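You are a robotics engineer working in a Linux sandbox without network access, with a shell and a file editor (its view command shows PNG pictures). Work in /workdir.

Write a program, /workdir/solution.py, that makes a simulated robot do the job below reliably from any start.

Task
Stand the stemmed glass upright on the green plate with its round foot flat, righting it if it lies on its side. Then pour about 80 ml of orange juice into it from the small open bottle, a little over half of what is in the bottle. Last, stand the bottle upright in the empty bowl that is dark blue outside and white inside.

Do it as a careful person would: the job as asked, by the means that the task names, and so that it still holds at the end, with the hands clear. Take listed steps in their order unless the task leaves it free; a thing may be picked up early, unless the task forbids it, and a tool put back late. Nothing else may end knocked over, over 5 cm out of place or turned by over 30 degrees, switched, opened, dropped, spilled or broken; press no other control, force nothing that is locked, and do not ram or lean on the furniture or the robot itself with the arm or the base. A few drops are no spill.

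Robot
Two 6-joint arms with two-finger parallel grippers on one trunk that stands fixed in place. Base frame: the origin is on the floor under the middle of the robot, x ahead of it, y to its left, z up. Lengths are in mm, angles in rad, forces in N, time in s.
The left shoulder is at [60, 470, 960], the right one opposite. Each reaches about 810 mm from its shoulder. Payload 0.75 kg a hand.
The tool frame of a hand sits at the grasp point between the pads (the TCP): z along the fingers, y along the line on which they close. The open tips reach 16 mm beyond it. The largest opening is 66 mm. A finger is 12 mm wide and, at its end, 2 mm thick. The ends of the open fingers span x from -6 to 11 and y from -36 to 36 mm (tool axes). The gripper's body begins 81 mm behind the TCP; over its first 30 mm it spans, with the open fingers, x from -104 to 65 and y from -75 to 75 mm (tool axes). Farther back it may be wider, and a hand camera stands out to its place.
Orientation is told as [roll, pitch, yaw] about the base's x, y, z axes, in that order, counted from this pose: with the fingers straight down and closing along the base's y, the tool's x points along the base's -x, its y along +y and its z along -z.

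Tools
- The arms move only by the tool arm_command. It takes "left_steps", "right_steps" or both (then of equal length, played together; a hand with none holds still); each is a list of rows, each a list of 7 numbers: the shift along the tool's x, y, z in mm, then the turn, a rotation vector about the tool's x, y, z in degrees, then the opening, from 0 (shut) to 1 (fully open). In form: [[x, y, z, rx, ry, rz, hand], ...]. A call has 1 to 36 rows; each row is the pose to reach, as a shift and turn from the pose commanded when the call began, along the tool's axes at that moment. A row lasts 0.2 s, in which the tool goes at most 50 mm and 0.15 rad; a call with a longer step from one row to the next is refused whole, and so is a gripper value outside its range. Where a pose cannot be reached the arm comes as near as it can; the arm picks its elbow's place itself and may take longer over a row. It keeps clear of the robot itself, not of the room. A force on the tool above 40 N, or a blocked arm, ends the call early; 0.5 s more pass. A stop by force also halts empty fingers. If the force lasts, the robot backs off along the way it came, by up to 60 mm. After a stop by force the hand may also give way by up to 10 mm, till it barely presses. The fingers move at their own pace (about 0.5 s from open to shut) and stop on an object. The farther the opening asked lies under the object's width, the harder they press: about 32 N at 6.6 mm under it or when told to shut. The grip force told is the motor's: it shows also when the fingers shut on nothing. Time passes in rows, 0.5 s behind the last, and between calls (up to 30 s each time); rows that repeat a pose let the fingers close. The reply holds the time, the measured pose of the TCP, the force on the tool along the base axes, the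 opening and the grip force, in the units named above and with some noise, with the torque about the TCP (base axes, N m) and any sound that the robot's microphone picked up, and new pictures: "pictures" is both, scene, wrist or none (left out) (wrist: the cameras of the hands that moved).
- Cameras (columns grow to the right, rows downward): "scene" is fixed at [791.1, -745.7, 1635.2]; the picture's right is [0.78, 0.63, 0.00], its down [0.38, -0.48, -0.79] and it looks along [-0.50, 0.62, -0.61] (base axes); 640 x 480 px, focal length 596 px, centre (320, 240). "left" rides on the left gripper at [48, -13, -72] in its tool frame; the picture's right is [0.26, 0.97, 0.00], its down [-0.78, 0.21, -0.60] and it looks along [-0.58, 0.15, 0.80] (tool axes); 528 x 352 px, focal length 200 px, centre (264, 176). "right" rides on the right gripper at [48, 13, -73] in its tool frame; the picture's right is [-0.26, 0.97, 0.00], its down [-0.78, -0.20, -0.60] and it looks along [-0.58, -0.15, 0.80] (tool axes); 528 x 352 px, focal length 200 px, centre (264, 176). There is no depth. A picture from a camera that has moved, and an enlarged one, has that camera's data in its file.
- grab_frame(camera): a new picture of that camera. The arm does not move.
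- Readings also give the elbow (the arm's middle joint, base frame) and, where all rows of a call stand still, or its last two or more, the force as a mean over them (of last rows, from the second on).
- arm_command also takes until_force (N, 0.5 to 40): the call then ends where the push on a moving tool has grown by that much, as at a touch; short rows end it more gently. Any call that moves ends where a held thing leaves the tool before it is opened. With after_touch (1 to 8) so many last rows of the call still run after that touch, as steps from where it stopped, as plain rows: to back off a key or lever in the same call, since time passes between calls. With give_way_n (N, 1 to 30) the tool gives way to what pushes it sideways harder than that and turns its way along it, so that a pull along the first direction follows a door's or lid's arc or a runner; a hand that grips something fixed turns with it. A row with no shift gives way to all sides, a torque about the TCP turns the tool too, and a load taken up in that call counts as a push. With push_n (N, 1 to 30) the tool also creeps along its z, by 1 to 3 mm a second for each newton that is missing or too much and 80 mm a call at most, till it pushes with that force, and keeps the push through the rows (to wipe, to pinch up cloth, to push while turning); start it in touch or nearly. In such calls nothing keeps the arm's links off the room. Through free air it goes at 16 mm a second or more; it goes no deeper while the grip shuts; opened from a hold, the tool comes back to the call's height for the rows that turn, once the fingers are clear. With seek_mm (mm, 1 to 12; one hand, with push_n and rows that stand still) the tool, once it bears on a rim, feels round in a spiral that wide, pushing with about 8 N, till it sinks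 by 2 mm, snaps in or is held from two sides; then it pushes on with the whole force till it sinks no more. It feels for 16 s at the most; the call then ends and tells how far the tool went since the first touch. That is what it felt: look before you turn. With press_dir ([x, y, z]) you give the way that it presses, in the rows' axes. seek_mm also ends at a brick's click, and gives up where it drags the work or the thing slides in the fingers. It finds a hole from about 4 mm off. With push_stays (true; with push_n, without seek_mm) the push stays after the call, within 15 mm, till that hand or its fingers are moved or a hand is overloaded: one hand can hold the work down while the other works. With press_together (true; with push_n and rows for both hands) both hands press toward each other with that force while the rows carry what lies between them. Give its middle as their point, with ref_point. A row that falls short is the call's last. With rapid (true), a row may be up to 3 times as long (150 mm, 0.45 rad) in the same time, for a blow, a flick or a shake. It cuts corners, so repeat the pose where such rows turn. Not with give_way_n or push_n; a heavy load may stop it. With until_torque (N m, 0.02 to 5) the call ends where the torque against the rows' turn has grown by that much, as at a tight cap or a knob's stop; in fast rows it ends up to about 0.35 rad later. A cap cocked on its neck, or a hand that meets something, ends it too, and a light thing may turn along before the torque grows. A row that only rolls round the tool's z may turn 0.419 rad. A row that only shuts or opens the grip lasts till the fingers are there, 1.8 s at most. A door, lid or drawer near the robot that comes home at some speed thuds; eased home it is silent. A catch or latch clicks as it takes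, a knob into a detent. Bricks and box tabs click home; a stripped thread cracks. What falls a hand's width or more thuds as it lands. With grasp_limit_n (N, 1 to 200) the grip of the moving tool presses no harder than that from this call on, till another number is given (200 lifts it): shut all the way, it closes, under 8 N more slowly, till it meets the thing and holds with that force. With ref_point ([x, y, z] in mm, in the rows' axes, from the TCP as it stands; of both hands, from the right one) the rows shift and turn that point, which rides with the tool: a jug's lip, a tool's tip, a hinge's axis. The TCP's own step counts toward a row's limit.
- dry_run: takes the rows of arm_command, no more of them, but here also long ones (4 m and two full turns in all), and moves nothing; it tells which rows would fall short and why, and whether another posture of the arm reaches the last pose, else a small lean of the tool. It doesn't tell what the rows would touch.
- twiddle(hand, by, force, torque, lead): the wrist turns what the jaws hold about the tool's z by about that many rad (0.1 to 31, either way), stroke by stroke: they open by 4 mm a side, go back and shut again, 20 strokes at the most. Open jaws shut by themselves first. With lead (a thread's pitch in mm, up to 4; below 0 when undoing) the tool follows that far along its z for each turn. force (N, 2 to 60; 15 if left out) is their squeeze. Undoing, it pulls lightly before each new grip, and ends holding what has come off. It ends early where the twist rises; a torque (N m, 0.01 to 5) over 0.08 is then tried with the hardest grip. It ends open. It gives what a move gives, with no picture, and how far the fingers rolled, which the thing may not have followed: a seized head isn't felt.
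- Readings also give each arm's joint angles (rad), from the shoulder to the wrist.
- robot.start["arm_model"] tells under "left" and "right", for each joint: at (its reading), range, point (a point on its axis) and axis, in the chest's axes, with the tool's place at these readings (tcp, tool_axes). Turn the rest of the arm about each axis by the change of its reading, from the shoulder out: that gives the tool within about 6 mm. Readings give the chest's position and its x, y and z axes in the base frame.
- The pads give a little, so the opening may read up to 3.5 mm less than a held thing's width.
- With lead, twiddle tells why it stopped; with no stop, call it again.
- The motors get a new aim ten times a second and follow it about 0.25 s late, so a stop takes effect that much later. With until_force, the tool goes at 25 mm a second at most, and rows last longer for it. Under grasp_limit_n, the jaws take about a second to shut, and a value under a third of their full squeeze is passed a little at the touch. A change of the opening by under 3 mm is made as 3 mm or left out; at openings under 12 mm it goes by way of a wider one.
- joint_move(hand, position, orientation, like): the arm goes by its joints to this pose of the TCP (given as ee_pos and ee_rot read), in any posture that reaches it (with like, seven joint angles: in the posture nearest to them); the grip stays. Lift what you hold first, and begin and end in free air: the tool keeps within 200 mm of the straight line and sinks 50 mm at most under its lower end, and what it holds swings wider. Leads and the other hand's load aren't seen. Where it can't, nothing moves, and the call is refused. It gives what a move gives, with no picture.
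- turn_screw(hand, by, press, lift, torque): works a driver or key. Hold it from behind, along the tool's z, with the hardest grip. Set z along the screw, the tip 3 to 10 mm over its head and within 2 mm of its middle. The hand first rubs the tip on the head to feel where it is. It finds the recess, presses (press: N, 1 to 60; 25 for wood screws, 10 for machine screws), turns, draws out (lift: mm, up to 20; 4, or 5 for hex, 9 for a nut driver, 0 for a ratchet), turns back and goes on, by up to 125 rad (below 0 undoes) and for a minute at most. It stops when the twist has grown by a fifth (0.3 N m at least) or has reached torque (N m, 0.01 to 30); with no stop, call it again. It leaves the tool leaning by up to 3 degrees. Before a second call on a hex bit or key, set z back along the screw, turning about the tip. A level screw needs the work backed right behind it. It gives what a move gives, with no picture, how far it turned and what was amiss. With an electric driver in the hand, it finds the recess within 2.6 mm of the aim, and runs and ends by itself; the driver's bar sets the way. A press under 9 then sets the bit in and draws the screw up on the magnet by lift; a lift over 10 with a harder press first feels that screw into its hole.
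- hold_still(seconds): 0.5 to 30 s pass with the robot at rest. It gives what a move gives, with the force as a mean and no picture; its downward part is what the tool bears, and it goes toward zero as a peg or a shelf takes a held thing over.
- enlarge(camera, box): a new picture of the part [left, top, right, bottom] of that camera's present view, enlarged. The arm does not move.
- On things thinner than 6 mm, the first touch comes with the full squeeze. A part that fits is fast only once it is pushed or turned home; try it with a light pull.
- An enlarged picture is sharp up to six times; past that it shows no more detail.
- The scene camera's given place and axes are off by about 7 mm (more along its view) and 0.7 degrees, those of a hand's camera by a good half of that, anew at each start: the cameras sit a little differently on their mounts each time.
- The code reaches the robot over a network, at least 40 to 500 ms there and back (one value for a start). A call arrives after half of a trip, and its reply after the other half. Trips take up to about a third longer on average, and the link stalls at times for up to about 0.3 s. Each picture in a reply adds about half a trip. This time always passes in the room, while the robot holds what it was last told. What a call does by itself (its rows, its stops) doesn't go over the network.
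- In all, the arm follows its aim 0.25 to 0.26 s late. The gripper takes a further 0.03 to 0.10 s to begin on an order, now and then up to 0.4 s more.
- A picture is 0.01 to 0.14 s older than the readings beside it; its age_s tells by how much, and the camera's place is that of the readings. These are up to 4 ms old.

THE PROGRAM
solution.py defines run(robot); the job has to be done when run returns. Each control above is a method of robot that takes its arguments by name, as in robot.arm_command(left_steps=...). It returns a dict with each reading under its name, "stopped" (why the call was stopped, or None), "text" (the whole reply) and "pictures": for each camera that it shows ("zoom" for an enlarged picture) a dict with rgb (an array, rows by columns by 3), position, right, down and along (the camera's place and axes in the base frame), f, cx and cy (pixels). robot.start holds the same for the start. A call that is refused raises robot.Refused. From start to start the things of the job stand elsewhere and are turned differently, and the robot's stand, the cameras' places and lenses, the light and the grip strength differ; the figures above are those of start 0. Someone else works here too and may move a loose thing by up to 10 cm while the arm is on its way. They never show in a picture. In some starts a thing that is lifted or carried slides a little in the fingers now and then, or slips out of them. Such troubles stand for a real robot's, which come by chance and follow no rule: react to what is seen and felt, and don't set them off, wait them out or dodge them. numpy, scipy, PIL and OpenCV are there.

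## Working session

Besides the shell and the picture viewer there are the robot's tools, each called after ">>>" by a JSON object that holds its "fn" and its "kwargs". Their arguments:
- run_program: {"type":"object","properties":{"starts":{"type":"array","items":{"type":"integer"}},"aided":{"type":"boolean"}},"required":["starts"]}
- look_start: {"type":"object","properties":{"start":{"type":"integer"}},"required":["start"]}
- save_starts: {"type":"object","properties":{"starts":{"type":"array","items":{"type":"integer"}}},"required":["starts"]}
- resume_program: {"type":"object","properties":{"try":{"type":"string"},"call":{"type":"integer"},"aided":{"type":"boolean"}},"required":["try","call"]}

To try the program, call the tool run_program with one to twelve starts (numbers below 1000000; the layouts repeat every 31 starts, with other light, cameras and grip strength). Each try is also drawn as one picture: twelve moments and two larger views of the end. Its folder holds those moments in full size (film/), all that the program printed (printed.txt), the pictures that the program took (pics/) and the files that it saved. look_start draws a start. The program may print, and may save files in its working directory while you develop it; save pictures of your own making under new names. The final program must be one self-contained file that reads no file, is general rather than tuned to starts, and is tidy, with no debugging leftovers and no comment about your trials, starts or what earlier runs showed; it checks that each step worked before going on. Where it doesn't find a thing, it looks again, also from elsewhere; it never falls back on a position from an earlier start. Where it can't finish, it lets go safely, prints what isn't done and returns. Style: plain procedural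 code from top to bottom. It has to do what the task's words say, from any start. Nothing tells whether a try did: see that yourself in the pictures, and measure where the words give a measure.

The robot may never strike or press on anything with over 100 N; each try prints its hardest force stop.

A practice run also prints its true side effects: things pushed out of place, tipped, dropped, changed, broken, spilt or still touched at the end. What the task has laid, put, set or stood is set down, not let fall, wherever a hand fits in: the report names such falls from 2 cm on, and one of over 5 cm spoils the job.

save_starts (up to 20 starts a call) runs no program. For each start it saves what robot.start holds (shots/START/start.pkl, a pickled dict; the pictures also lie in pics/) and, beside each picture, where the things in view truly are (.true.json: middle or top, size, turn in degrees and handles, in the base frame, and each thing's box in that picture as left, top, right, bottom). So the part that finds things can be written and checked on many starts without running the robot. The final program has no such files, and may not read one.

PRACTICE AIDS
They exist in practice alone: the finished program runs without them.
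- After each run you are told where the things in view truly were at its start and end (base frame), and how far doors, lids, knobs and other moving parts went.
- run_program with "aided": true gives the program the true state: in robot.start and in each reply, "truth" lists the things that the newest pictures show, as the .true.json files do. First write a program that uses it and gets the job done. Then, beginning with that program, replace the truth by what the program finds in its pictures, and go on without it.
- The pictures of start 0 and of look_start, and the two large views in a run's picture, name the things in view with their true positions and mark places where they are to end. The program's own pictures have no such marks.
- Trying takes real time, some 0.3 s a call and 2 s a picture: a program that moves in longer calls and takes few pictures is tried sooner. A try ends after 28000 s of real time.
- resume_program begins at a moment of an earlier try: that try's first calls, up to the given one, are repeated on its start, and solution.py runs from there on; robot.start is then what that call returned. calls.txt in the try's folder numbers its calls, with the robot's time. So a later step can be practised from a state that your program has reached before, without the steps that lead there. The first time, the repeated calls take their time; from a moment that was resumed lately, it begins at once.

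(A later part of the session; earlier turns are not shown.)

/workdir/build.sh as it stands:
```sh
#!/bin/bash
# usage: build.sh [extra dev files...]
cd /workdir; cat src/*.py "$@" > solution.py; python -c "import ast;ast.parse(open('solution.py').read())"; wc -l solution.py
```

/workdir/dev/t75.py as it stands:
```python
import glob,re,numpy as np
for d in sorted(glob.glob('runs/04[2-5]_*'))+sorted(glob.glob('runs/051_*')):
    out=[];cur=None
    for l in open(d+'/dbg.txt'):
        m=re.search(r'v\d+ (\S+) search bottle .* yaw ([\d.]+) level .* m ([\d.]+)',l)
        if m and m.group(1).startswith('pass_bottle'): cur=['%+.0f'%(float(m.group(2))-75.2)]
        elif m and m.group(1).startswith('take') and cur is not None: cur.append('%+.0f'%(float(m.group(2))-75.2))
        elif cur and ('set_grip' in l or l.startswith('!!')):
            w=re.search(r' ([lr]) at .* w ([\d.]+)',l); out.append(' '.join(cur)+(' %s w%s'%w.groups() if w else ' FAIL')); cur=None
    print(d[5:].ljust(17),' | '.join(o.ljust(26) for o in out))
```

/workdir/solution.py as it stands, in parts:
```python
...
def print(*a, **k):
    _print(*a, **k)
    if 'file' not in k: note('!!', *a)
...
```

>>> {"fn": "run_program", "kwargs": {"starts": [830183,395573,633070,845758,386281,112544,674374,62090]}}

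```text
start 830183: the program ran to its end; ended at 351 s after 222 calls; force stops 0; side effects: none; picture: runs/052_start830183/film.png
truly, at the start (base frame, mm): coupe glass middle [522.0, -370.0, 952.0], turned -138.0 degrees; side plate middle [551.0, -269.0, 910.0], turned -167.0 degrees; juice bottle middle [531.0, 203.0, 964.0], turned 96.0 degrees; cereal bowl middle [556.0, -11.0, 934.0], turned 72.0 degrees; lid middle [530.0, -530.0, 1007.0], turned -90.0 degrees; tea tin middle [530.0, -530.0, 956.0], turned -90.0 degrees
truly, at the end (base frame, mm): coupe glass middle [554.0, -269.0, 983.0], turned -168.0 degrees; side plate middle [551.0, -269.0, 910.0], turned -167.0 degrees; juice bottle middle [555.0, -14.0, 972.0], turned 48.0 degrees; cereal bowl middle [556.0, -11.0, 934.0], turned 72.0 degrees; lid middle [530.0, -530.0, 1007.0], turned -90.0 degrees
truly, parts that move: spray rocker turns from 12 (shut) to 0 (open) degrees: 0 at the start, 0 to 0 on the way, 0 at the end; spray head slides from 0 (shut) to 150 (open) mm: -0 at the start, -0 to -0 on the way, -0 at the end; toaster browning dial turns from 0 (shut) to 250 (open) degrees: 100 at the start, 100 to 100 on the way, 100 at the end; pause button slides from 3 (shut) to 0 (open) mm: -0 at the start, -0 to -0 on the way, -0 at the end; strainer knob slides from 0 (shut) to 4 (open) mm: 0 at the start, 0 to 0 on the way, 0 at the end
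Done: the glass stands on the plate with about 79 ml in it, the bottle in the bowl.

start 395573: the program ran to its end; ended at 471 s after 235 calls; force stops 0; side effects: none; picture: runs/052_start395573/film.png
truly, at the start (base frame, mm): coupe glass middle [429.0, -367.0, 952.0], turned -114.0 degrees; side plate middle [442.0, -256.0, 910.0], turned 21.0 degrees; juice bottle middle [366.0, 193.0, 964.0], turned 140.0 degrees; cereal bowl middle [410.0, -39.0, 934.0], turned -179.0 degrees; lid middle [430.0, -530.0, 1007.0], turned -90.0 degrees; tea tin middle [430.0, -530.0, 956.0], turned -90.0 degrees; tea towel middle [433.0, 770.0, 903.0], its own corners [[319.0, 603.0, 901.0], [324.0, 605.0, 903.0], [323.0, 612.0, 904.0], [323.0, 616.0, 906.0]], 27% lying open; slice of bread middle [666.0, 507.0, 926.0]; slice of bread middle [664.0, 510.0, 913.0]; bread plate middle [665.0, 510.0, 910.0], turned -90.0 degrees
truly, at the end (base frame, mm): coupe glass middle [445.0, -259.0, 983.0], turned -158.0 degrees; side plate middle [442.0, -256.0, 910.0], turned 21.0 degrees; juice bottle middle [411.0, -38.0, 972.0], turned 127.0 degrees; cereal bowl middle [410.0, -39.0, 934.0], turned -179.0 degrees; lid middle [430.0, -530.0, 1007.0], turned -90.0 degrees; tea tin middle [430.0, -530.0, 956.0], turned -90.0 degrees; bottle cap middle [520.0, 240.0, 908.0], turned -90.0 degrees
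truly, parts that move: spray rocker turns from 12 (shut) to 0 (open) degrees: 0 at the start, 0 to 0 on the way, 0 at the end; pause button slides from 3 (shut) to 0 (open) mm: -0 at the start, -0 to -0 on the way, -0 at the end; spray head slides from 0 (shut) to 150 (open) mm: -0 at the start, -0 to -0 on the way, -0 at the end
Done: the glass stands on the plate with about 79 ml in it, the bottle in the bowl.

start 633070: the program ran to its end; ended at 403 s after 225 calls; force stops 0; side effects: none; picture: runs/052_start633070/film.png
truly, at the start (base frame, mm): coupe glass middle [488.0, -338.0, 956.0], turned -49.0 degrees; side plate middle [479.0, -165.0, 910.0], turned 59.0 degrees; juice bottle middle [453.0, 320.0, 964.0], turned -78.0 degrees; cereal bowl middle [471.0, 135.0, 934.0], turned -149.0 degrees; lid middle [480.0, -480.0, 1007.0], turned -90.0 degrees; tea tin middle [480.0, -480.0, 956.0], turned -90.0 degrees; bottle cap middle [570.0, 290.0, 908.0], turned -90.0 degrees
truly, at the end (base frame, mm): coupe glass middle [480.0, -165.0, 983.0], turned -130.0 degrees; side plate middle [479.0, -165.0, 910.0], turned 59.0 degrees; juice bottle middle [469.0, 132.0, 972.0], turned -128.0 degrees; cereal bowl middle [471.0, 135.0, 934.0], turned -149.0 degrees; lid middle [480.0, -480.0, 1007.0], turned -90.0 degrees; tea tin middle [480.0, -480.0, 956.0], turned -90.0 degrees; bottle cap middle [570.0, 290.0, 908.0], turned -90.0 degrees
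truly, parts that move: spray rocker turns from 12 (shut) to 0 (open) degrees: 0 at the start, 0 to 0 on the way, 0 at the end; spray head slides from 0 (shut) to 150 (open) mm: -0 at the start, -0 to -0 on the way, -0 at the end; pause button slides from 3 (shut) to 0 (open) mm: -0 at the start, -0 to -0 on the way, -0 at the end; top drawer slides from 0 (shut) to 475 (open) mm: 0 at the start, 0 to 0 on the way, 0 at the end; toaster browning dial turns from 0 (shut) to 250 (open) degrees: 100 at the start, 100 to 100 on the way, 100 at the end
Done: the glass stands on the plate with about 78 ml in it, the bottle in the bowl.

start 845758: the program ran to its end; ended at 369 s after 192 calls; force stops 0; side effects: none; picture: runs/052_start845758/film.png
truly, at the start (base frame, mm): coupe glass middle [417.0, -382.0, 948.0], turned -160.0 degrees; side plate middle [436.0, -190.0, 910.0], turned 20.0 degrees; juice bottle middle [349.0, 245.0, 964.0], turned 110.0 degrees; cereal bowl middle [465.0, 60.0, 934.0], turned -90.0 degrees; lid middle [430.0, -530.0, 1007.0], turned -90.0 degrees; tea tin middle [430.0, -530.0, 956.0], turned -90.0 degrees; bottle cap middle [520.0, 240.0, 908.0], turned -90.0 degrees; tea towel middle [433.0, 770.0, 903.0], its own corners [[319.0, 603.0, 901.0], [324.0, 605.0, 903.0], [323.0, 612.0, 904.0], [323.0, 616.0, 906.0]], 27% lying open; slice of bread middle [666.0, 507.0, 926.0]; slice of bread middle [664.0, 510.0, 913.0]; bread plate middle [665.0, 510.0, 910.0], turned -90.0 degrees; sponge middle [675.0, -426.0, 914.0]
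truly, at the end (base frame, mm): coupe glass middle [438.0, -191.0, 983.0], turned -165.0 degrees; side plate middle [436.0, -190.0, 910.0], turned 20.0 degrees; juice bottle middle [465.0, 58.0, 972.0], turned 136.0 degrees; cereal bowl middle [465.0, 59.0, 934.0], turned -89.0 degrees; lid middle [430.0, -530.0, 1007.0], turned -90.0 degrees; bottle cap middle [520.0, 240.0, 908.0], turned -90.0 degrees; tea tin middle [430.0, -530.0, 956.0], turned -90.0 degrees
truly, parts that move: spray rocker turns from 12 (shut) to 0 (open) degrees: 0 at the start, 0 to 0 on the way, 0 at the end; pause button slides from 3 (shut) to 0 (open) mm: -0 at the start, -0 to -0 on the way, -0 at the end; spray head slides from 0 (shut) to 150 (open) mm: -0 at the start, -0 to -0 on the way, -0 at the end; strainer knob slides from 0 (shut) to 4 (open) mm: 0 at the start, 0 to 0 on the way, 0 at the end
Done: the glass stands on the plate with about 79 ml in it, the bottle in the bowl.

start 386281: the program ran to its end; ended at 412 s after 209 calls; force stops 0; side effects: none; picture: runs/052_start386281/film.png
truly, at the start (base frame, mm): coupe glass middle [481.0, -440.0, 957.0], turned -108.0 degrees; side plate middle [437.0, -279.0, 910.0], turned 13.0 degrees; juice bottle middle [410.0, 170.0, 964.0], turned 162.0 degrees; cereal bowl middle [515.0, 10.0, 934.0], turned -90.0 degrees; lid middle [480.0, -580.0, 1007.0], turned -90.0 degrees; tea tin middle [480.0, -580.0, 956.0], turned -90.0 degrees; tea towel middle [483.0, 720.0, 903.0], its own corners [[369.0, 553.0, 901.0], [374.0, 555.0, 903.0], [373.0, 562.0, 904.0], [373.0, 566.0, 906.0]], 27% lying open
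truly, at the end (base frame, mm): coupe glass middle [441.0, -282.0, 983.0], turned -160.0 degrees; side plate middle [437.0, -279.0, 910.0], turned 13.0 degrees; juice bottle middle [513.0, 7.0, 972.0], turned 134.0 degrees; cereal bowl middle [515.0, 10.0, 934.0], turned -90.0 degrees; lid middle [480.0, -580.0, 1007.0], turned -90.0 degrees; bottle cap middle [570.0, 190.0, 908.0], turned -90.0 degrees; tea tin middle [480.0, -580.0, 956.0], turned -90.0 degrees
truly, parts that move: spray rocker turns from 12 (shut) to 0 (open) degrees: 0 at the start, 0 to 0 on the way, 0 at the end; spray head slides from 0 (shut) to 150 (open) mm: -0 at the start, -0 to -0 on the way, -0 at the end; strainer knob slides from 0 (shut) to 4 (open) mm: 0 at the start, 0 to 0 on the way, 0 at the end
Done: the glass stands on the plate with about 79 ml in it, the bottle in the bowl.

start 112544: the program ran to its end; ended at 397 s after 241 calls; force stops 0; side effects: none; picture: runs/052_start112544/film.png
truly, at the start (base frame, mm): coupe glass middle [501.0, -350.0, 958.0], turned -23.0 degrees; side plate middle [510.0, -191.0, 910.0], turned -111.0 degrees; juice bottle middle [506.0, 319.0, 964.0], turned -28.0 degrees; cereal bowl middle [442.0, 140.0, 934.0], turned -32.0 degrees; lid middle [480.0, -480.0, 1007.0], turned -90.0 degrees; tea tin middle [480.0, -480.0, 956.0], turned -90.0 degrees; bottle cap middle [570.0, 290.0, 908.0], turned -90.0 degrees
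truly, at the end (base frame, mm): coupe glass middle [512.0, -192.0, 983.0], turned -120.0 degrees; side plate middle [510.0, -191.0, 910.0], turned -110.0 degrees; juice bottle middle [443.0, 137.0, 972.0], turned -40.0 degrees; cereal bowl middle [442.0, 140.0, 934.0], turned -33.0 degrees; lid middle [480.0, -480.0, 1007.0], turned -90.0 degrees; tea tin middle [480.0, -480.0, 956.0], turned -90.0 degrees; bottle cap middle [570.0, 290.0, 908.0], turned -90.0 degrees
truly, parts that move: spray rocker turns from 12 (shut) to 0 (open) degrees: 0 at the start, 0 to 0 on the way, 0 at the end; spray head slides from 0 (shut) to 150 (open) mm: -0 at the start, -0 to -0 on the way, -0 at the end; tap spout turns from -29 (shut) to 75 (open) degrees: -29.3 at the start, -29.3 to -29.3 on the way, -29.3 at the end; toaster browning dial turns from 0 (shut) to 250 (open) degrees: 100 at the start, 100 to 100 on the way, 100 at the end; top drawer slides from 0 (shut) to 475 (open) mm: 0 at the start, 0 to 0 on the way, 0 at the end; toaster cancel button slides from 0 (shut) to 2 (open) mm: -0 at the start, -0 to -0 on the way, -0 at the end
Done: the glass stands on the plate with about 81 ml in it, the bottle in the bowl.

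start 674374: the program ran to its end; ended at 365 s after 201 calls; force stops 0; side effects: none; picture: runs/052_start674374/film.png
truly, at the start (base frame, mm): coupe glass middle [467.0, -332.0, 948.0], turned -160.0 degrees; side plate middle [456.0, -103.0, 910.0], turned 75.0 degrees; juice bottle middle [449.0, 324.0, 964.0], turned 115.0 degrees; cereal bowl middle [493.0, 145.0, 934.0], turned -136.0 degrees; lid middle [480.0, -480.0, 1007.0], turned -90.0 degrees; tea tin middle [480.0, -480.0, 956.0], turned -90.0 degrees; bottle cap middle [570.0, 290.0, 908.0], turned -90.0 degrees
truly, at the end (base frame, mm): coupe glass middle [456.0, -101.0, 983.0], turned -155.0 degrees; side plate middle [456.0, -103.0, 910.0], turned 75.0 degrees; juice bottle middle [493.0, 142.0, 972.0], turned 143.0 degrees; cereal bowl middle [493.0, 144.0, 934.0], turned -134.0 degrees; lid middle [480.0, -480.0, 1007.0], turned -90.0 degrees; tea tin middle [480.0, -480.0, 956.0], turned -90.0 degrees; bottle cap middle [570.0, 290.0, 908.0], turned -90.0 degrees
truly, parts that move: spray head slides from 0 (shut) to 150 (open) mm: -0 at the start, -0 to -0 on the way, -0 at the end; spray rocker turns from 12 (shut) to 0 (open) degrees: 0 at the start, 0 to 0 on the way, 0 at the end; top drawer slides from 0 (shut) to 475 (open) mm: 0 at the start, 0 to 0 on the way, 0 at the end; toaster browning dial turns from 0 (shut) to 250 (open) degrees: 100 at the start, 100 to 100 on the way, 100 at the end
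Done: the glass stands on the plate with about 78 ml in it, the bottle in the bowl.

start 62090: the program ran to its end; ended at 509 s after 245 calls; force stops 0; side effects: none; picture: runs/052_start62090/film.png
truly, at the start (base frame, mm): coupe glass middle [467.0, -332.0, 948.0], turned -160.0 degrees; side plate middle [484.0, -102.0, 910.0], turned -98.0 degrees; juice bottle middle [380.0, 278.0, 964.0], turned 71.0 degrees; cereal bowl middle [537.0, 133.0, 934.0], turned -113.0 degrees; lid middle [480.0, -480.0, 1007.0], turned -90.0 degrees; tea tin middle [480.0, -480.0, 956.0], turned -90.0 degrees; bottle cap middle [570.0, 290.0, 908.0], turned -90.0 degrees
truly, at the end (base frame, mm): coupe glass middle [485.0, -102.0, 983.0], turned -154.0 degrees; side plate middle [484.0, -102.0, 910.0], turned -98.0 degrees; juice bottle middle [536.0, 132.0, 972.0], turned 60.0 degrees; cereal bowl middle [537.0, 133.0, 934.0], turned -113.0 degrees; lid middle [480.0, -480.0, 1007.0], turned -90.0 degrees; tea tin middle [480.0, -480.0, 956.0], turned -90.0 degrees; bottle cap middle [570.0, 290.0, 908.0], turned -90.0 degrees
truly, parts that move: spray head slides from 0 (shut) to 150 (open) mm: -0 at the start, -0 to -0 on the way, -0 at the end; spray rocker turns from 12 (shut) to 0 (open) degrees: 0 at the start, 0 to 0 on the way, 0 at the end; strainer knob slides from 0 (shut) to 4 (open) mm: 0 at the start, 0 to 0 on the way, 0 at the end
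Done: the glass stands on the plate with about 79 ml in it, the bottle in the bowl.
```

```bash
cd /workdir && sed -i "s#sorted(glob.glob('runs/04\[2-5\]_\*'))+sorted(glob.glob('runs/051_\*'))#sorted(glob.glob('runs/052_*'))#" dev/t75.py && python dev/t75.py; grep -h "   touch " runs/052_*/dbg.txt | awk '{printf "%s ", $2}'; echo; cp -r src dev/src_052; ./build.sh && cp solution.py dev/final_053.py; grep -nE "open\(|pickle|truth|note\(|/workdir|sleep" solution.py; awk 'length>130' solution.py | wc -l; python - <<'EOF'
import ast,collections
t=ast.parse(open('/workdir/solution.py').read())
defined=[n.name for n in t.body if isinstance(n,(ast.FunctionDef,ast.ClassDef))]+[x.id for n in t.body if isinstance(n,ast.Assign) for tt in n.targets for x in ast.walk(tt) if isinstance(x,ast.Name)]
used=collections.Counter(x.id for x in ast.walk(t) if isinstance(x,ast.Name) and isinstance(x.ctx,ast.Load))
print('unused',[d for d in defined if not used[d]])
import glob,re
tried={int(re.search(r'start(\d+)',d).group(1)) for d in glob.glob('/workdir/runs/*start*')}
s=[346885,241228,705342,90516,508526,920763,663113,528060,918720,214315,593816,824266]
print('already tried:',tried&set(s),[k%31 for k in s])
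EOF
```

```text
052_start112544   +3 +3 -2 r w47.5           | -4 +0 -0 -3 -7 -5 l w47.1 
052_start386281   +7 +2 +5 r w47.6           | +1 +0 -0 l w47.2          
052_start395573   +3 +4 +5 r w47.9           | +4 +0 +0 l w47.2          
052_start62090    -1 +4 +6 r w48.6           | +4 +3 +3 l w47.5          
052_start633070   -3 -12 -3 -3 r w47.7       | +1 -2 +4 l w47.5          
052_start674374   -6 -4 -6 r w47.5           | -3 -2 -3 l w47.2          
052_start830183   +0 -8 -13 r w47.9          | +4 +1 +1 +2 l w47.9       
052_start845758   +7 +3 -1 r w47.9           | -2 -3 -3 l w47.2          
1.7 -0.8 1.5 -4.5 0.9 -0.7 -0.3 -5.3 0.5 -3.7 0.2 -5.2 1.1 -4.9 1.6 -4.2 
1363 solution.py
0
unused ['run']
already tried: set() [26, 17, 30, 27, 2, 1, 23, 6, 4, 12, 11, 7]
```

>>> {"fn": "run_program", "kwargs": {"starts": [346885,241228,705342,90516,508526,920763,663113,528060,918720,214315,593816,824266]}}

```text
start 346885: the program ran to its end; ended at 438 s after 255 calls; force stops 1, the hardest at 40 N; side effects: none; picture: runs/053_start346885/film.png
truly, at the start (base frame, mm): coupe glass middle [473.0, -342.0, 956.0], turned -133.0 degrees; side plate middle [467.0, -166.0, 910.0], turned -24.0 degrees; juice bottle middle [476.0, 267.0, 964.0], turned 129.0 degrees; cereal bowl middle [496.0, 122.0, 934.0], turned -176.0 degrees; lid middle [480.0, -480.0, 1007.0], turned -90.0 degrees; tea tin middle [480.0, -480.0, 956.0], turned -90.0 degrees
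truly, at the end (base frame, mm): coupe glass middle [471.0, -165.0, 983.0], turned -156.0 degrees; side plate middle [467.0, -166.0, 910.0], turned -24.0 degrees; juice bottle middle [498.0, 121.0, 972.0], turned 142.0 degrees; cereal bowl middle [496.0, 122.0, 934.0], turned -176.0 degrees; lid middle [480.0, -480.0, 1007.0], turned -90.0 degrees; tea tin middle [480.0, -480.0, 956.0], turned -90.0 degrees; bottle cap middle [570.0, 290.0, 908.0], turned -90.0 degrees
truly, parts that move: spray rocker turns from 12 (shut) to 0 (open) degrees: 0 at the start, 0 to 0 on the way, 0 at the end; spray head slides from 0 (shut) to 150 (open) mm: -0 at the start, -0 to -0 on the way, -0 at the end; pause button slides from 3 (shut) to 0 (open) mm: -0 at the start, -0 to -0 on the way, -0 at the end; toaster browning dial turns from 0 (shut) to 250 (open) degrees: 100 at the start, 100 to 100 on the way, 100 at the end; top drawer slides from 0 (shut) to 475 (open) mm: 0 at the start, 0 to 0 on the way, 0 at the end
While standing the bottle in the bowl: the left arm did not get through: stopped in row 2 (left hand): the force on the tool passed its limit at 40 N (the readings are from after the stop) (hand on the other arm); the commanded pose is now the measured one.
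Done: the glass stands on the plate with about 79 ml in it, the bottle in the bowl.

start 241228: the program ran to its end; ended at 703 s after 328 calls; force stops 0; side effects: none; picture: runs/053_start241228/film.png
truly, at the start (base frame, mm): coupe glass middle [417.0, -382.0, 948.0], turned -160.0 degrees; side plate middle [458.0, -194.0, 910.0], turned 26.0 degrees; juice bottle middle [349.0, 239.0, 964.0], turned 51.0 degrees; cereal bowl middle [485.0, 73.0, 934.0], turned -64.0 degrees; lid middle [430.0, -530.0, 1007.0], turned -90.0 degrees; tea tin middle [430.0, -530.0, 956.0], turned -90.0 degrees; bottle cap middle [520.0, 240.0, 908.0], turned -90.0 degrees; tea towel middle [433.0, 770.0, 903.0], its own corners [[319.0, 603.0, 901.0], [324.0, 605.0, 903.0], [323.0, 612.0, 904.0], [323.0, 616.0, 906.0]], 27% lying open; slice of bread middle [666.0, 507.0, 926.0]; slice of bread middle [664.0, 510.0, 913.0]; bread plate middle [665.0, 510.0, 910.0], turned -90.0 degrees
truly, at the end (base frame, mm): coupe glass middle [461.0, -197.0, 983.0], turned -162.0 degrees; side plate middle [458.0, -194.0, 910.0], turned 26.0 degrees; juice bottle middle [486.0, 70.0, 972.0], turned 46.0 degrees; cereal bowl middle [485.0, 73.0, 934.0], turned -64.0 degrees; lid middle [430.0, -530.0, 1007.0], turned -90.0 degrees; tea tin middle [430.0, -530.0, 956.0], turned -90.0 degrees; bottle cap middle [520.0, 240.0, 908.0], turned -90.0 degrees
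truly, parts that move: pause button slides from 3 (shut) to 0 (open) mm: -0 at the start, -0 to -0 on the way, -0 at the end; spray head slides from 0 (shut) to 150 (open) mm: -0 at the start, -0 to -0 on the way, -0 at the end; tap spout turns from -29 (shut) to 75 (open) degrees: -29.3 at the start, -29.3 to -29.3 on the way, -29.3 at the end; spray rocker turns from 12 (shut) to 0 (open) degrees: 0 at the start, 0 to 0 on the way, 0 at the end
While standing the glass on the plate: the glass is not where it was.
While standing the glass on the plate: the glass has pivoted too far in the fingers.
Done: the glass stands on the plate with about 77 ml in it, the bottle in the bowl.

start 705342: the program ran to its end; ended at 538 s after 309 calls; force stops 0; side effects: none; picture: runs/053_start705342/film.png
truly, at the start (base frame, mm): coupe glass middle [467.0, -332.0, 948.0], turned -160.0 degrees; side plate middle [496.0, -109.0, 910.0], turned 0.0 degrees; juice bottle middle [395.0, 305.0, 964.0], turned -139.0 degrees; cereal bowl middle [467.0, 130.0, 934.0], turned -115.0 degrees; lid middle [480.0, -480.0, 1007.0], turned -90.0 degrees; tea tin middle [480.0, -480.0, 956.0], turned -90.0 degrees; bottle cap middle [570.0, 290.0, 908.0], turned -90.0 degrees
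truly, at the end (base frame, mm): coupe glass middle [496.0, -110.0, 983.0], turned -154.0 degrees; side plate middle [496.0, -109.0, 910.0], turned 0.0 degrees; juice bottle middle [466.0, 127.0, 972.0], turned -129.0 degrees; cereal bowl middle [467.0, 130.0, 934.0], turned -115.0 degrees; lid middle [480.0, -480.0, 1007.0], turned -90.0 degrees; tea tin middle [480.0, -480.0, 956.0], turned -90.0 degrees; bottle cap middle [570.0, 290.0, 908.0], turned -90.0 degrees
truly, parts that move: spray rocker turns from 12 (shut) to 0 (open) degrees: 0 at the start, 0 to 0 on the way, 0 at the end; spray head slides from 0 (shut) to 150 (open) mm: -0 at the start, -0 to -0 on the way, -0 at the end; pause button slides from 3 (shut) to 0 (open) mm: -0 at the start, -0 to -0 on the way, -0 at the end; top drawer slides from 0 (shut) to 475 (open) mm: 0 at the start, 0 to 0 on the way, 0 at the end
While standing the glass on the plate: the right arm did not get through: stopped in row 6 (right hand): the held thing left the tool; the commanded pose is now the measured one.
While standing the glass on the plate: the glass has pivoted too far in the fingers.
Done: the glass stands on the plate with about 85 ml in it, the bottle in the bowl.

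start 90516: the program ran to its end; ended at 479 s after 285 calls; force stops 0; side effects: none; picture: runs/053_start90516/film.png
truly, at the start (base frame, mm): coupe glass middle [417.0, -382.0, 948.0], turned -160.0 degrees; side plate middle [410.0, -180.0, 910.0], turned -10.0 degrees; juice bottle middle [411.0, 209.0, 964.0], turned -40.0 degrees; cereal bowl middle [425.0, 48.0, 934.0], turned 164.0 degrees; lid middle [430.0, -530.0, 1007.0], turned -90.0 degrees; tea tin middle [430.0, -530.0, 956.0], turned -90.0 degrees; bottle cap middle [520.0, 240.0, 908.0], turned -90.0 degrees; tea towel middle [433.0, 770.0, 903.0], its own corners [[319.0, 603.0, 901.0], [324.0, 605.0, 903.0], [323.0, 612.0, 904.0], [323.0, 616.0, 906.0]], 27% lying open; slice of bread middle [666.0, 507.0, 926.0]; slice of bread middle [664.0, 510.0, 913.0]; bread plate middle [665.0, 510.0, 910.0], turned -90.0 degrees
truly, at the end (base frame, mm): coupe glass middle [411.0, -184.0, 983.0], turned -168.0 degrees; side plate middle [408.0, -182.0, 910.0], turned -10.0 degrees; juice bottle middle [423.0, 49.0, 972.0], turned -50.0 degrees; cereal bowl middle [425.0, 48.0, 934.0], turned 164.0 degrees; lid middle [430.0, -530.0, 1007.0], turned -90.0 degrees; bottle cap middle [520.0, 240.0, 908.0], turned -90.0 degrees; tea tin middle [430.0, -530.0, 956.0], turned -90.0 degrees
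truly, parts that move: spray rocker turns from 12 (shut) to 0 (open) degrees: 0 at the start, 0 to 0 on the way, 0 at the end; spray head slides from 0 (shut) to 150 (open) mm: -0 at the start, -0 to -0 on the way, -0 at the end; toaster browning dial turns from 0 (shut) to 250 (open) degrees: 100 at the start, 100 to 100 on the way, 100 at the end
While standing the glass on the plate: the glass has pivoted too far in the fingers.
Done: the glass stands on the plate with about 82 ml in it, the bottle in the bowl.

start 508526: the program ran to its end; ended at 556 s after 317 calls; force stops 0; side effects: none; picture: runs/053_start508526/film.png
truly, at the start (base frame, mm): coupe glass middle [517.0, -382.0, 948.0], turned -160.0 degrees; side plate middle [548.0, -180.0, 910.0], turned 72.0 degrees; juice bottle middle [460.0, 274.0, 964.0], turned -48.0 degrees; cereal bowl middle [565.0, 60.0, 934.0], turned -90.0 degrees; lid middle [530.0, -530.0, 1007.0], turned -90.0 degrees; tea tin middle [530.0, -530.0, 956.0], turned -90.0 degrees
truly, at the end (base frame, mm): coupe glass middle [547.0, -180.0, 983.0], turned -165.0 degrees; side plate middle [547.0, -180.0, 910.0], turned 72.0 degrees; juice bottle middle [563.0, 58.0, 972.0], turned -39.0 degrees; cereal bowl middle [565.0, 60.0, 934.0], turned -89.0 degrees
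truly, parts that move: spray head slides from 0 (shut) to 150 (open) mm: -0 at the start, -0 to -0 on the way, -0 at the end; tap spout turns from -29 (shut) to 75 (open) degrees: -29.3 at the start, -29.3 to -29.3 on the way, -29.3 at the end; strainer knob slides from 0 (shut) to 4 (open) mm: 0 at the start, 0 to 0 on the way, 0 at the end; top drawer slides from 0 (shut) to 475 (open) mm: 0 at the start, 0 to 0 on the way, 0 at the end; toaster browning dial turns from 0 (shut) to 250 (open) degrees: 100 at the start, 100 to 100 on the way, 100 at the end; spray rocker turns from 12 (shut) to 0 (open) degrees: 0 at the start, 0 to 0 on the way, 0 at the end; pause button slides from 3 (shut) to 0 (open) mm: -0 at the start, -0 to -0 on the way, -0 at the end
While standing the glass on the plate: the glass is not where it was.
Done: the glass stands on the plate with about 81 ml in it, the bottle in the bowl.

start 920763: the program ran to its end; ended at 367 s after 215 calls; force stops 0; side effects: none; picture: runs/053_start920763/film.png
truly, at the start (base frame, mm): coupe glass middle [474.0, -345.0, 957.0], turned -126.0 degrees; side plate middle [448.0, -182.0, 910.0], turned -172.0 degrees; juice bottle middle [452.0, 269.0, 964.0], turned 9.0 degrees; cereal bowl middle [456.0, 80.0, 934.0], turned 72.0 degrees; lid middle [480.0, -480.0, 1007.0], turned -90.0 degrees; tea tin middle [480.0, -480.0, 956.0], turned -90.0 degrees; bottle cap middle [570.0, 290.0, 908.0], turned -90.0 degrees
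truly, at the end (base frame, mm): coupe glass middle [450.0, -183.0, 983.0], turned -155.0 degrees; side plate middle [448.0, -182.0, 910.0], turned -172.0 degrees; juice bottle middle [457.0, 78.0, 972.0], turned -44.0 degrees; cereal bowl middle [456.0, 80.0, 934.0], turned 72.0 degrees; lid middle [480.0, -480.0, 1007.0], turned -90.0 degrees; tea tin middle [480.0, -480.0, 956.0], turned -90.0 degrees; bottle cap middle [570.0, 290.0, 908.0], turned -90.0 degrees
truly, parts that move: spray rocker turns from 12 (shut) to 0 (open) degrees: 0 at the start, 0 to 0 on the way, 0 at the end; spray head slides from 0 (shut) to 150 (open) mm: -0 at the start, -0 to -0 on the way, -0 at the end; toaster browning dial turns from 0 (shut) to 250 (open) degrees: 100 at the start, 100 to 100 on the way, 100 at the end
Done: the glass stands on the plate with about 80 ml in it, the bottle in the bowl.

start 663113: the program ran to its end; ended at 490 s after 247 calls; force stops 0; side effects: none; picture: runs/053_start663113/film.png
truly, at the start (base frame, mm): coupe glass middle [430.0, -394.0, 957.0], turned -72.0 degrees; side plate middle [474.0, -238.0, 910.0], turned -71.0 degrees; juice bottle middle [471.0, 180.0, 964.0], turned -175.0 degrees; cereal bowl middle [365.0, 42.0, 934.0], turned -83.0 degrees; lid middle [430.0, -530.0, 1007.0], turned -90.0 degrees; tea tin middle [430.0, -530.0, 956.0], turned -90.0 degrees; bottle cap middle [520.0, 240.0, 908.0], turned -90.0 degrees; tea towel middle [433.0, 770.0, 903.0], its own corners [[319.0, 603.0, 901.0], [324.0, 605.0, 903.0], [323.0, 612.0, 904.0], [323.0, 616.0, 906.0]], 27% lying open; slice of bread middle [666.0, 507.0, 926.0]; slice of bread middle [664.0, 510.0, 913.0]; bread plate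 middle [665.0, 510.0, 910.0], turned -90.0 degrees; sponge middle [675.0, -522.0, 914.0]
truly, at the end (base frame, mm): coupe glass middle [474.0, -239.0, 983.0], turned -138.0 degrees; side plate middle [474.0, -238.0, 910.0], turned -71.0 degrees; juice bottle middle [369.0, 42.0, 972.0], turned 125.0 degrees; cereal bowl middle [366.0, 42.0, 934.0], turned -84.0 degrees; lid middle [430.0, -530.0, 1007.0], turned -90.0 degrees; bottle cap middle [520.0, 240.0, 908.0], turned -90.0 degrees; tea tin middle [430.0, -530.0, 956.0], turned -90.0 degrees
truly, parts that move: spray rocker turns from 12 (shut) to 0 (open) degrees: 0 at the start, 0 to 0 on the way, 0 at the end; spray head slides from 0 (shut) to 150 (open) mm: -0 at the start, -0 to -0 on the way, -0 at the end; toaster browning dial turns from 0 (shut) to 250 (open) degrees: 100 at the start, 100 to 100 on the way, 100 at the end; pause button slides from 3 (shut) to 0 (open) mm: -0 at the start, -0 to -0 on the way, -0 at the end
Done: the glass stands on the plate with about 82 ml in it, the bottle in the bowl.

start 528060: the program ran to its end; ended at 399 s after 212 calls; force stops 0; side effects: none; picture: runs/053_start528060/film.png
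truly, at the start (base frame, mm): coupe glass middle [480.0, -309.0, 952.0], turned -90.0 degrees; side plate middle [471.0, -198.0, 910.0], turned -104.0 degrees; juice bottle middle [437.0, 321.0, 964.0], turned 63.0 degrees; cereal bowl middle [517.0, 74.0, 934.0], turned 97.0 degrees; lid middle [480.0, -480.0, 1007.0], turned -90.0 degrees; tea tin middle [480.0, -480.0, 956.0], turned -90.0 degrees; bottle cap middle [570.0, 290.0, 908.0], turned -90.0 degrees
truly, at the end (base frame, mm): coupe glass middle [472.0, -199.0, 983.0], turned -147.0 degrees; side plate middle [471.0, -198.0, 910.0], turned -104.0 degrees; juice bottle middle [520.0, 71.0, 972.0], turned 49.0 degrees; cereal bowl middle [517.0, 74.0, 934.0], turned 97.0 degrees; lid middle [480.0, -480.0, 1007.0], turned -90.0 degrees; tea tin middle [480.0, -480.0, 956.0], turned -90.0 degrees; bottle cap middle [570.0, 290.0, 908.0], turned -90.0 degrees
truly, parts that move: spray rocker turns from 12 (shut) to 0 (open) degrees: 0 at the start, 0 to 0 on the way, 0 at the end; spray head slides from 0 (shut) to 150 (open) mm: -0 at the start, -0 to -0 on the way, -0 at the end; top drawer slides from 0 (shut) to 475 (open) mm: 0 at the start, 0 to 0 on the way, 0 at the end; toaster browning dial turns from 0 (shut) to 250 (open) degrees: 100 at the start, 100 to 100 on the way, 100 at the end; strainer knob slides from 0 (shut) to 4 (open) mm: 0 at the start, 0 to 0 on the way, 0 at the end
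Done: the glass stands on the plate with about 83 ml in it, the bottle in the bowl.

start 918720: the program ran to its end; ended at 803 s after 348 calls; force stops 0; side effects: coupe broken; picture: runs/053_start918720/film.png
truly, at the start (base frame, mm): coupe glass middle [486.0, -342.0, 957.0], turned -58.0 degrees; side plate middle [501.0, -182.0, 910.0], turned 48.0 degrees; juice bottle middle [379.0, 214.0, 964.0], turned -155.0 degrees; cereal bowl middle [515.0, 110.0, 934.0], turned -90.0 degrees; lid middle [480.0, -480.0, 1007.0], turned -90.0 degrees; tea tin middle [480.0, -480.0, 956.0], turned -90.0 degrees; bottle cap middle [570.0, 290.0, 908.0], turned -90.0 degrees
truly, at the end (base frame, mm): coupe glass middle [8050.0, -1072.0, -60051.0], turned 105.0 degrees; side plate middle [501.0, -182.0, 910.0], turned 48.0 degrees; juice bottle middle [379.0, 214.0, 964.0], turned -155.0 degrees; cereal bowl middle [515.0, 110.0, 934.0], turned -90.0 degrees; lid middle [480.0, -480.0, 1007.0], turned -90.0 degrees; tea tin middle [480.0, -480.0, 956.0], turned -90.0 degrees; bottle cap middle [570.0, 290.0, 908.0], turned -90.0 degrees
truly, parts that move: spray rocker turns from 12 (shut) to 0 (open) degrees: 0 at the start, 0 to 0 on the way, 0 at the end; spray head slides from 0 (shut) to 150 (open) mm: -0 at the start, -0 to -0 on the way, -0 at the end
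While standing the glass on the plate: the glass has pivoted too far in the fingers.
While standing the glass on the plate: the glass was not found within reach.
While standing the glass on the plate: the glass was not found within reach.
While standing the glass on the plate: the glass was not found within reach.
While standing the glass on the plate: the glass was not found within reach.
While standing the glass on the plate: the glass was not found within reach.
While standing the glass on the plate: the glass was not found within reach.
While standing the glass on the plate: the glass was not found within reach.
While standing the glass on the plate: the glass was not found within reach.
While standing the glass on the plate: the glass was not found within reach.
Not done: standing the glass on the plate, pouring the juice, standing the bottle in the bowl. About 0 ml are poured.

start 214315: the program ran to its end; ended at 465 s after 285 calls; force stops 0; side effects: none; picture: runs/053_start214315/film.png
truly, at the start (base frame, mm): coupe glass middle [534.0, -363.0, 952.0], turned -60.0 degrees; side plate middle [505.0, -264.0, 910.0], turned -8.0 degrees; juice bottle middle [511.0, 200.0, 964.0], turned -79.0 degrees; cereal bowl middle [565.0, 60.0, 934.0], turned -90.0 degrees; lid middle [530.0, -530.0, 1007.0], turned -90.0 degrees; tea tin middle [530.0, -530.0, 956.0], turned -90.0 degrees
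truly, at the end (base frame, mm): coupe glass middle [510.0, -267.0, 983.0], turned -169.0 degrees; side plate middle [506.0, -264.0, 910.0], turned -8.0 degrees; juice bottle middle [565.0, 58.0, 972.0], turned -131.0 degrees; cereal bowl middle [565.0, 60.0, 934.0], turned -90.0 degrees; lid middle [530.0, -530.0, 1007.0], turned -90.0 degrees
truly, parts that move: spray rocker turns from 12 (shut) to 0 (open) degrees: 0 at the start, 0 to 0 on the way, 0 at the end; spray head slides from 0 (shut) to 150 (open) mm: -0 at the start, -0 to -0 on the way, -0 at the end; toaster browning dial turns from 0 (shut) to 250 (open) degrees: 100 at the start, 100 to 100 on the way, 100 at the end; strainer knob slides from 0 (shut) to 4 (open) mm: 0 at the start, 0 to 0 on the way, 0 at the end
While standing the glass on the plate: the glass has pivoted too far in the fingers.
Done: the glass stands on the plate with about 84 ml in it, the bottle in the bowl.

start 593816: the program ran to its end; ended at 464 s after 216 calls; force stops 0; side effects: none; picture: runs/053_start593816/film.png
truly, at the start (base frame, mm): coupe glass middle [456.0, -419.0, 951.0], turned -160.0 degrees; side plate middle [461.0, -308.0, 910.0], turned 13.0 degrees; juice bottle middle [377.0, 153.0, 964.0], turned 7.0 degrees; cereal bowl middle [515.0, 10.0, 934.0], turned -90.0 degrees; lid middle [480.0, -580.0, 1007.0], turned -90.0 degrees; tea tin middle [480.0, -580.0, 956.0], turned -90.0 degrees; tea towel middle [483.0, 720.0, 903.0], its own corners [[369.0, 553.0, 901.0], [374.0, 555.0, 903.0], [373.0, 562.0, 904.0], [373.0, 566.0, 906.0]], 27% lying open
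truly, at the end (base frame, mm): coupe glass middle [464.0, -312.0, 983.0], turned 74.0 degrees; side plate middle [461.0, -308.0, 910.0], turned 13.0 degrees; juice bottle middle [515.0, 8.0, 972.0], turned 43.0 degrees; cereal bowl middle [515.0, 10.0, 934.0], turned -90.0 degrees; lid middle [480.0, -580.0, 1007.0], turned -90.0 degrees; bottle cap middle [570.0, 190.0, 908.0], turned -90.0 degrees
truly, parts that move: spray rocker turns from 12 (shut) to 0 (open) degrees: 0 at the start, 0 to 0 on the way, 0 at the end; spray head slides from 0 (shut) to 150 (open) mm: -0 at the start, -0 to -0 on the way, -0 at the end
While standing the glass on the plate: the glass is not where it was.
Done: the glass stands on the plate with about 77 ml in it, the bottle in the bowl.

start 824266: the program ran to its end; ended at 465 s after 283 calls; force stops 0; side effects: none; picture: runs/053_start824266/film.png
truly, at the start (base frame, mm): coupe glass middle [467.0, -332.0, 948.0], turned -160.0 degrees; side plate middle [458.0, -121.0, 910.0], turned -176.0 degrees; juice bottle middle [419.0, 245.0, 964.0], turned -143.0 degrees; cereal bowl middle [515.0, 110.0, 934.0], turned -90.0 degrees; lid middle [480.0, -480.0, 1007.0], turned -90.0 degrees; tea tin middle [480.0, -480.0, 956.0], turned -90.0 degrees; bottle cap middle [570.0, 290.0, 908.0], turned -90.0 degrees
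truly, at the end (base frame, mm): coupe glass middle [462.0, -123.0, 983.0], turned -159.0 degrees; side plate middle [458.0, -121.0, 910.0], turned -176.0 degrees; juice bottle middle [514.0, 108.0, 972.0], turned -128.0 degrees; cereal bowl middle [515.0, 110.0, 934.0], turned -90.0 degrees; lid middle [480.0, -480.0, 1007.0], turned -90.0 degrees; tea tin middle [480.0, -480.0, 956.0], turned -90.0 degrees; bottle cap middle [570.0, 290.0, 908.0], turned -90.0 degrees
truly, parts that move: spray rocker turns from 12 (shut) to 0 (open) degrees: 0 at the start, 0 to 0 on the way, 0 at the end; spray head slides from 0 (shut) to 150 (open) mm: -0 at the start, -0 to -0 on the way, -0 at the end; pause button slides from 3 (shut) to 0 (open) mm: -0 at the start, -0 to -0 on the way, -0 at the end; strainer knob slides from 0 (shut) to 4 (open) mm: 0 at the start, 0 to 0 on the way, 0 at the end
Done: the glass stands on the plate with about 78 ml in it, the bottle in the bowl.
```

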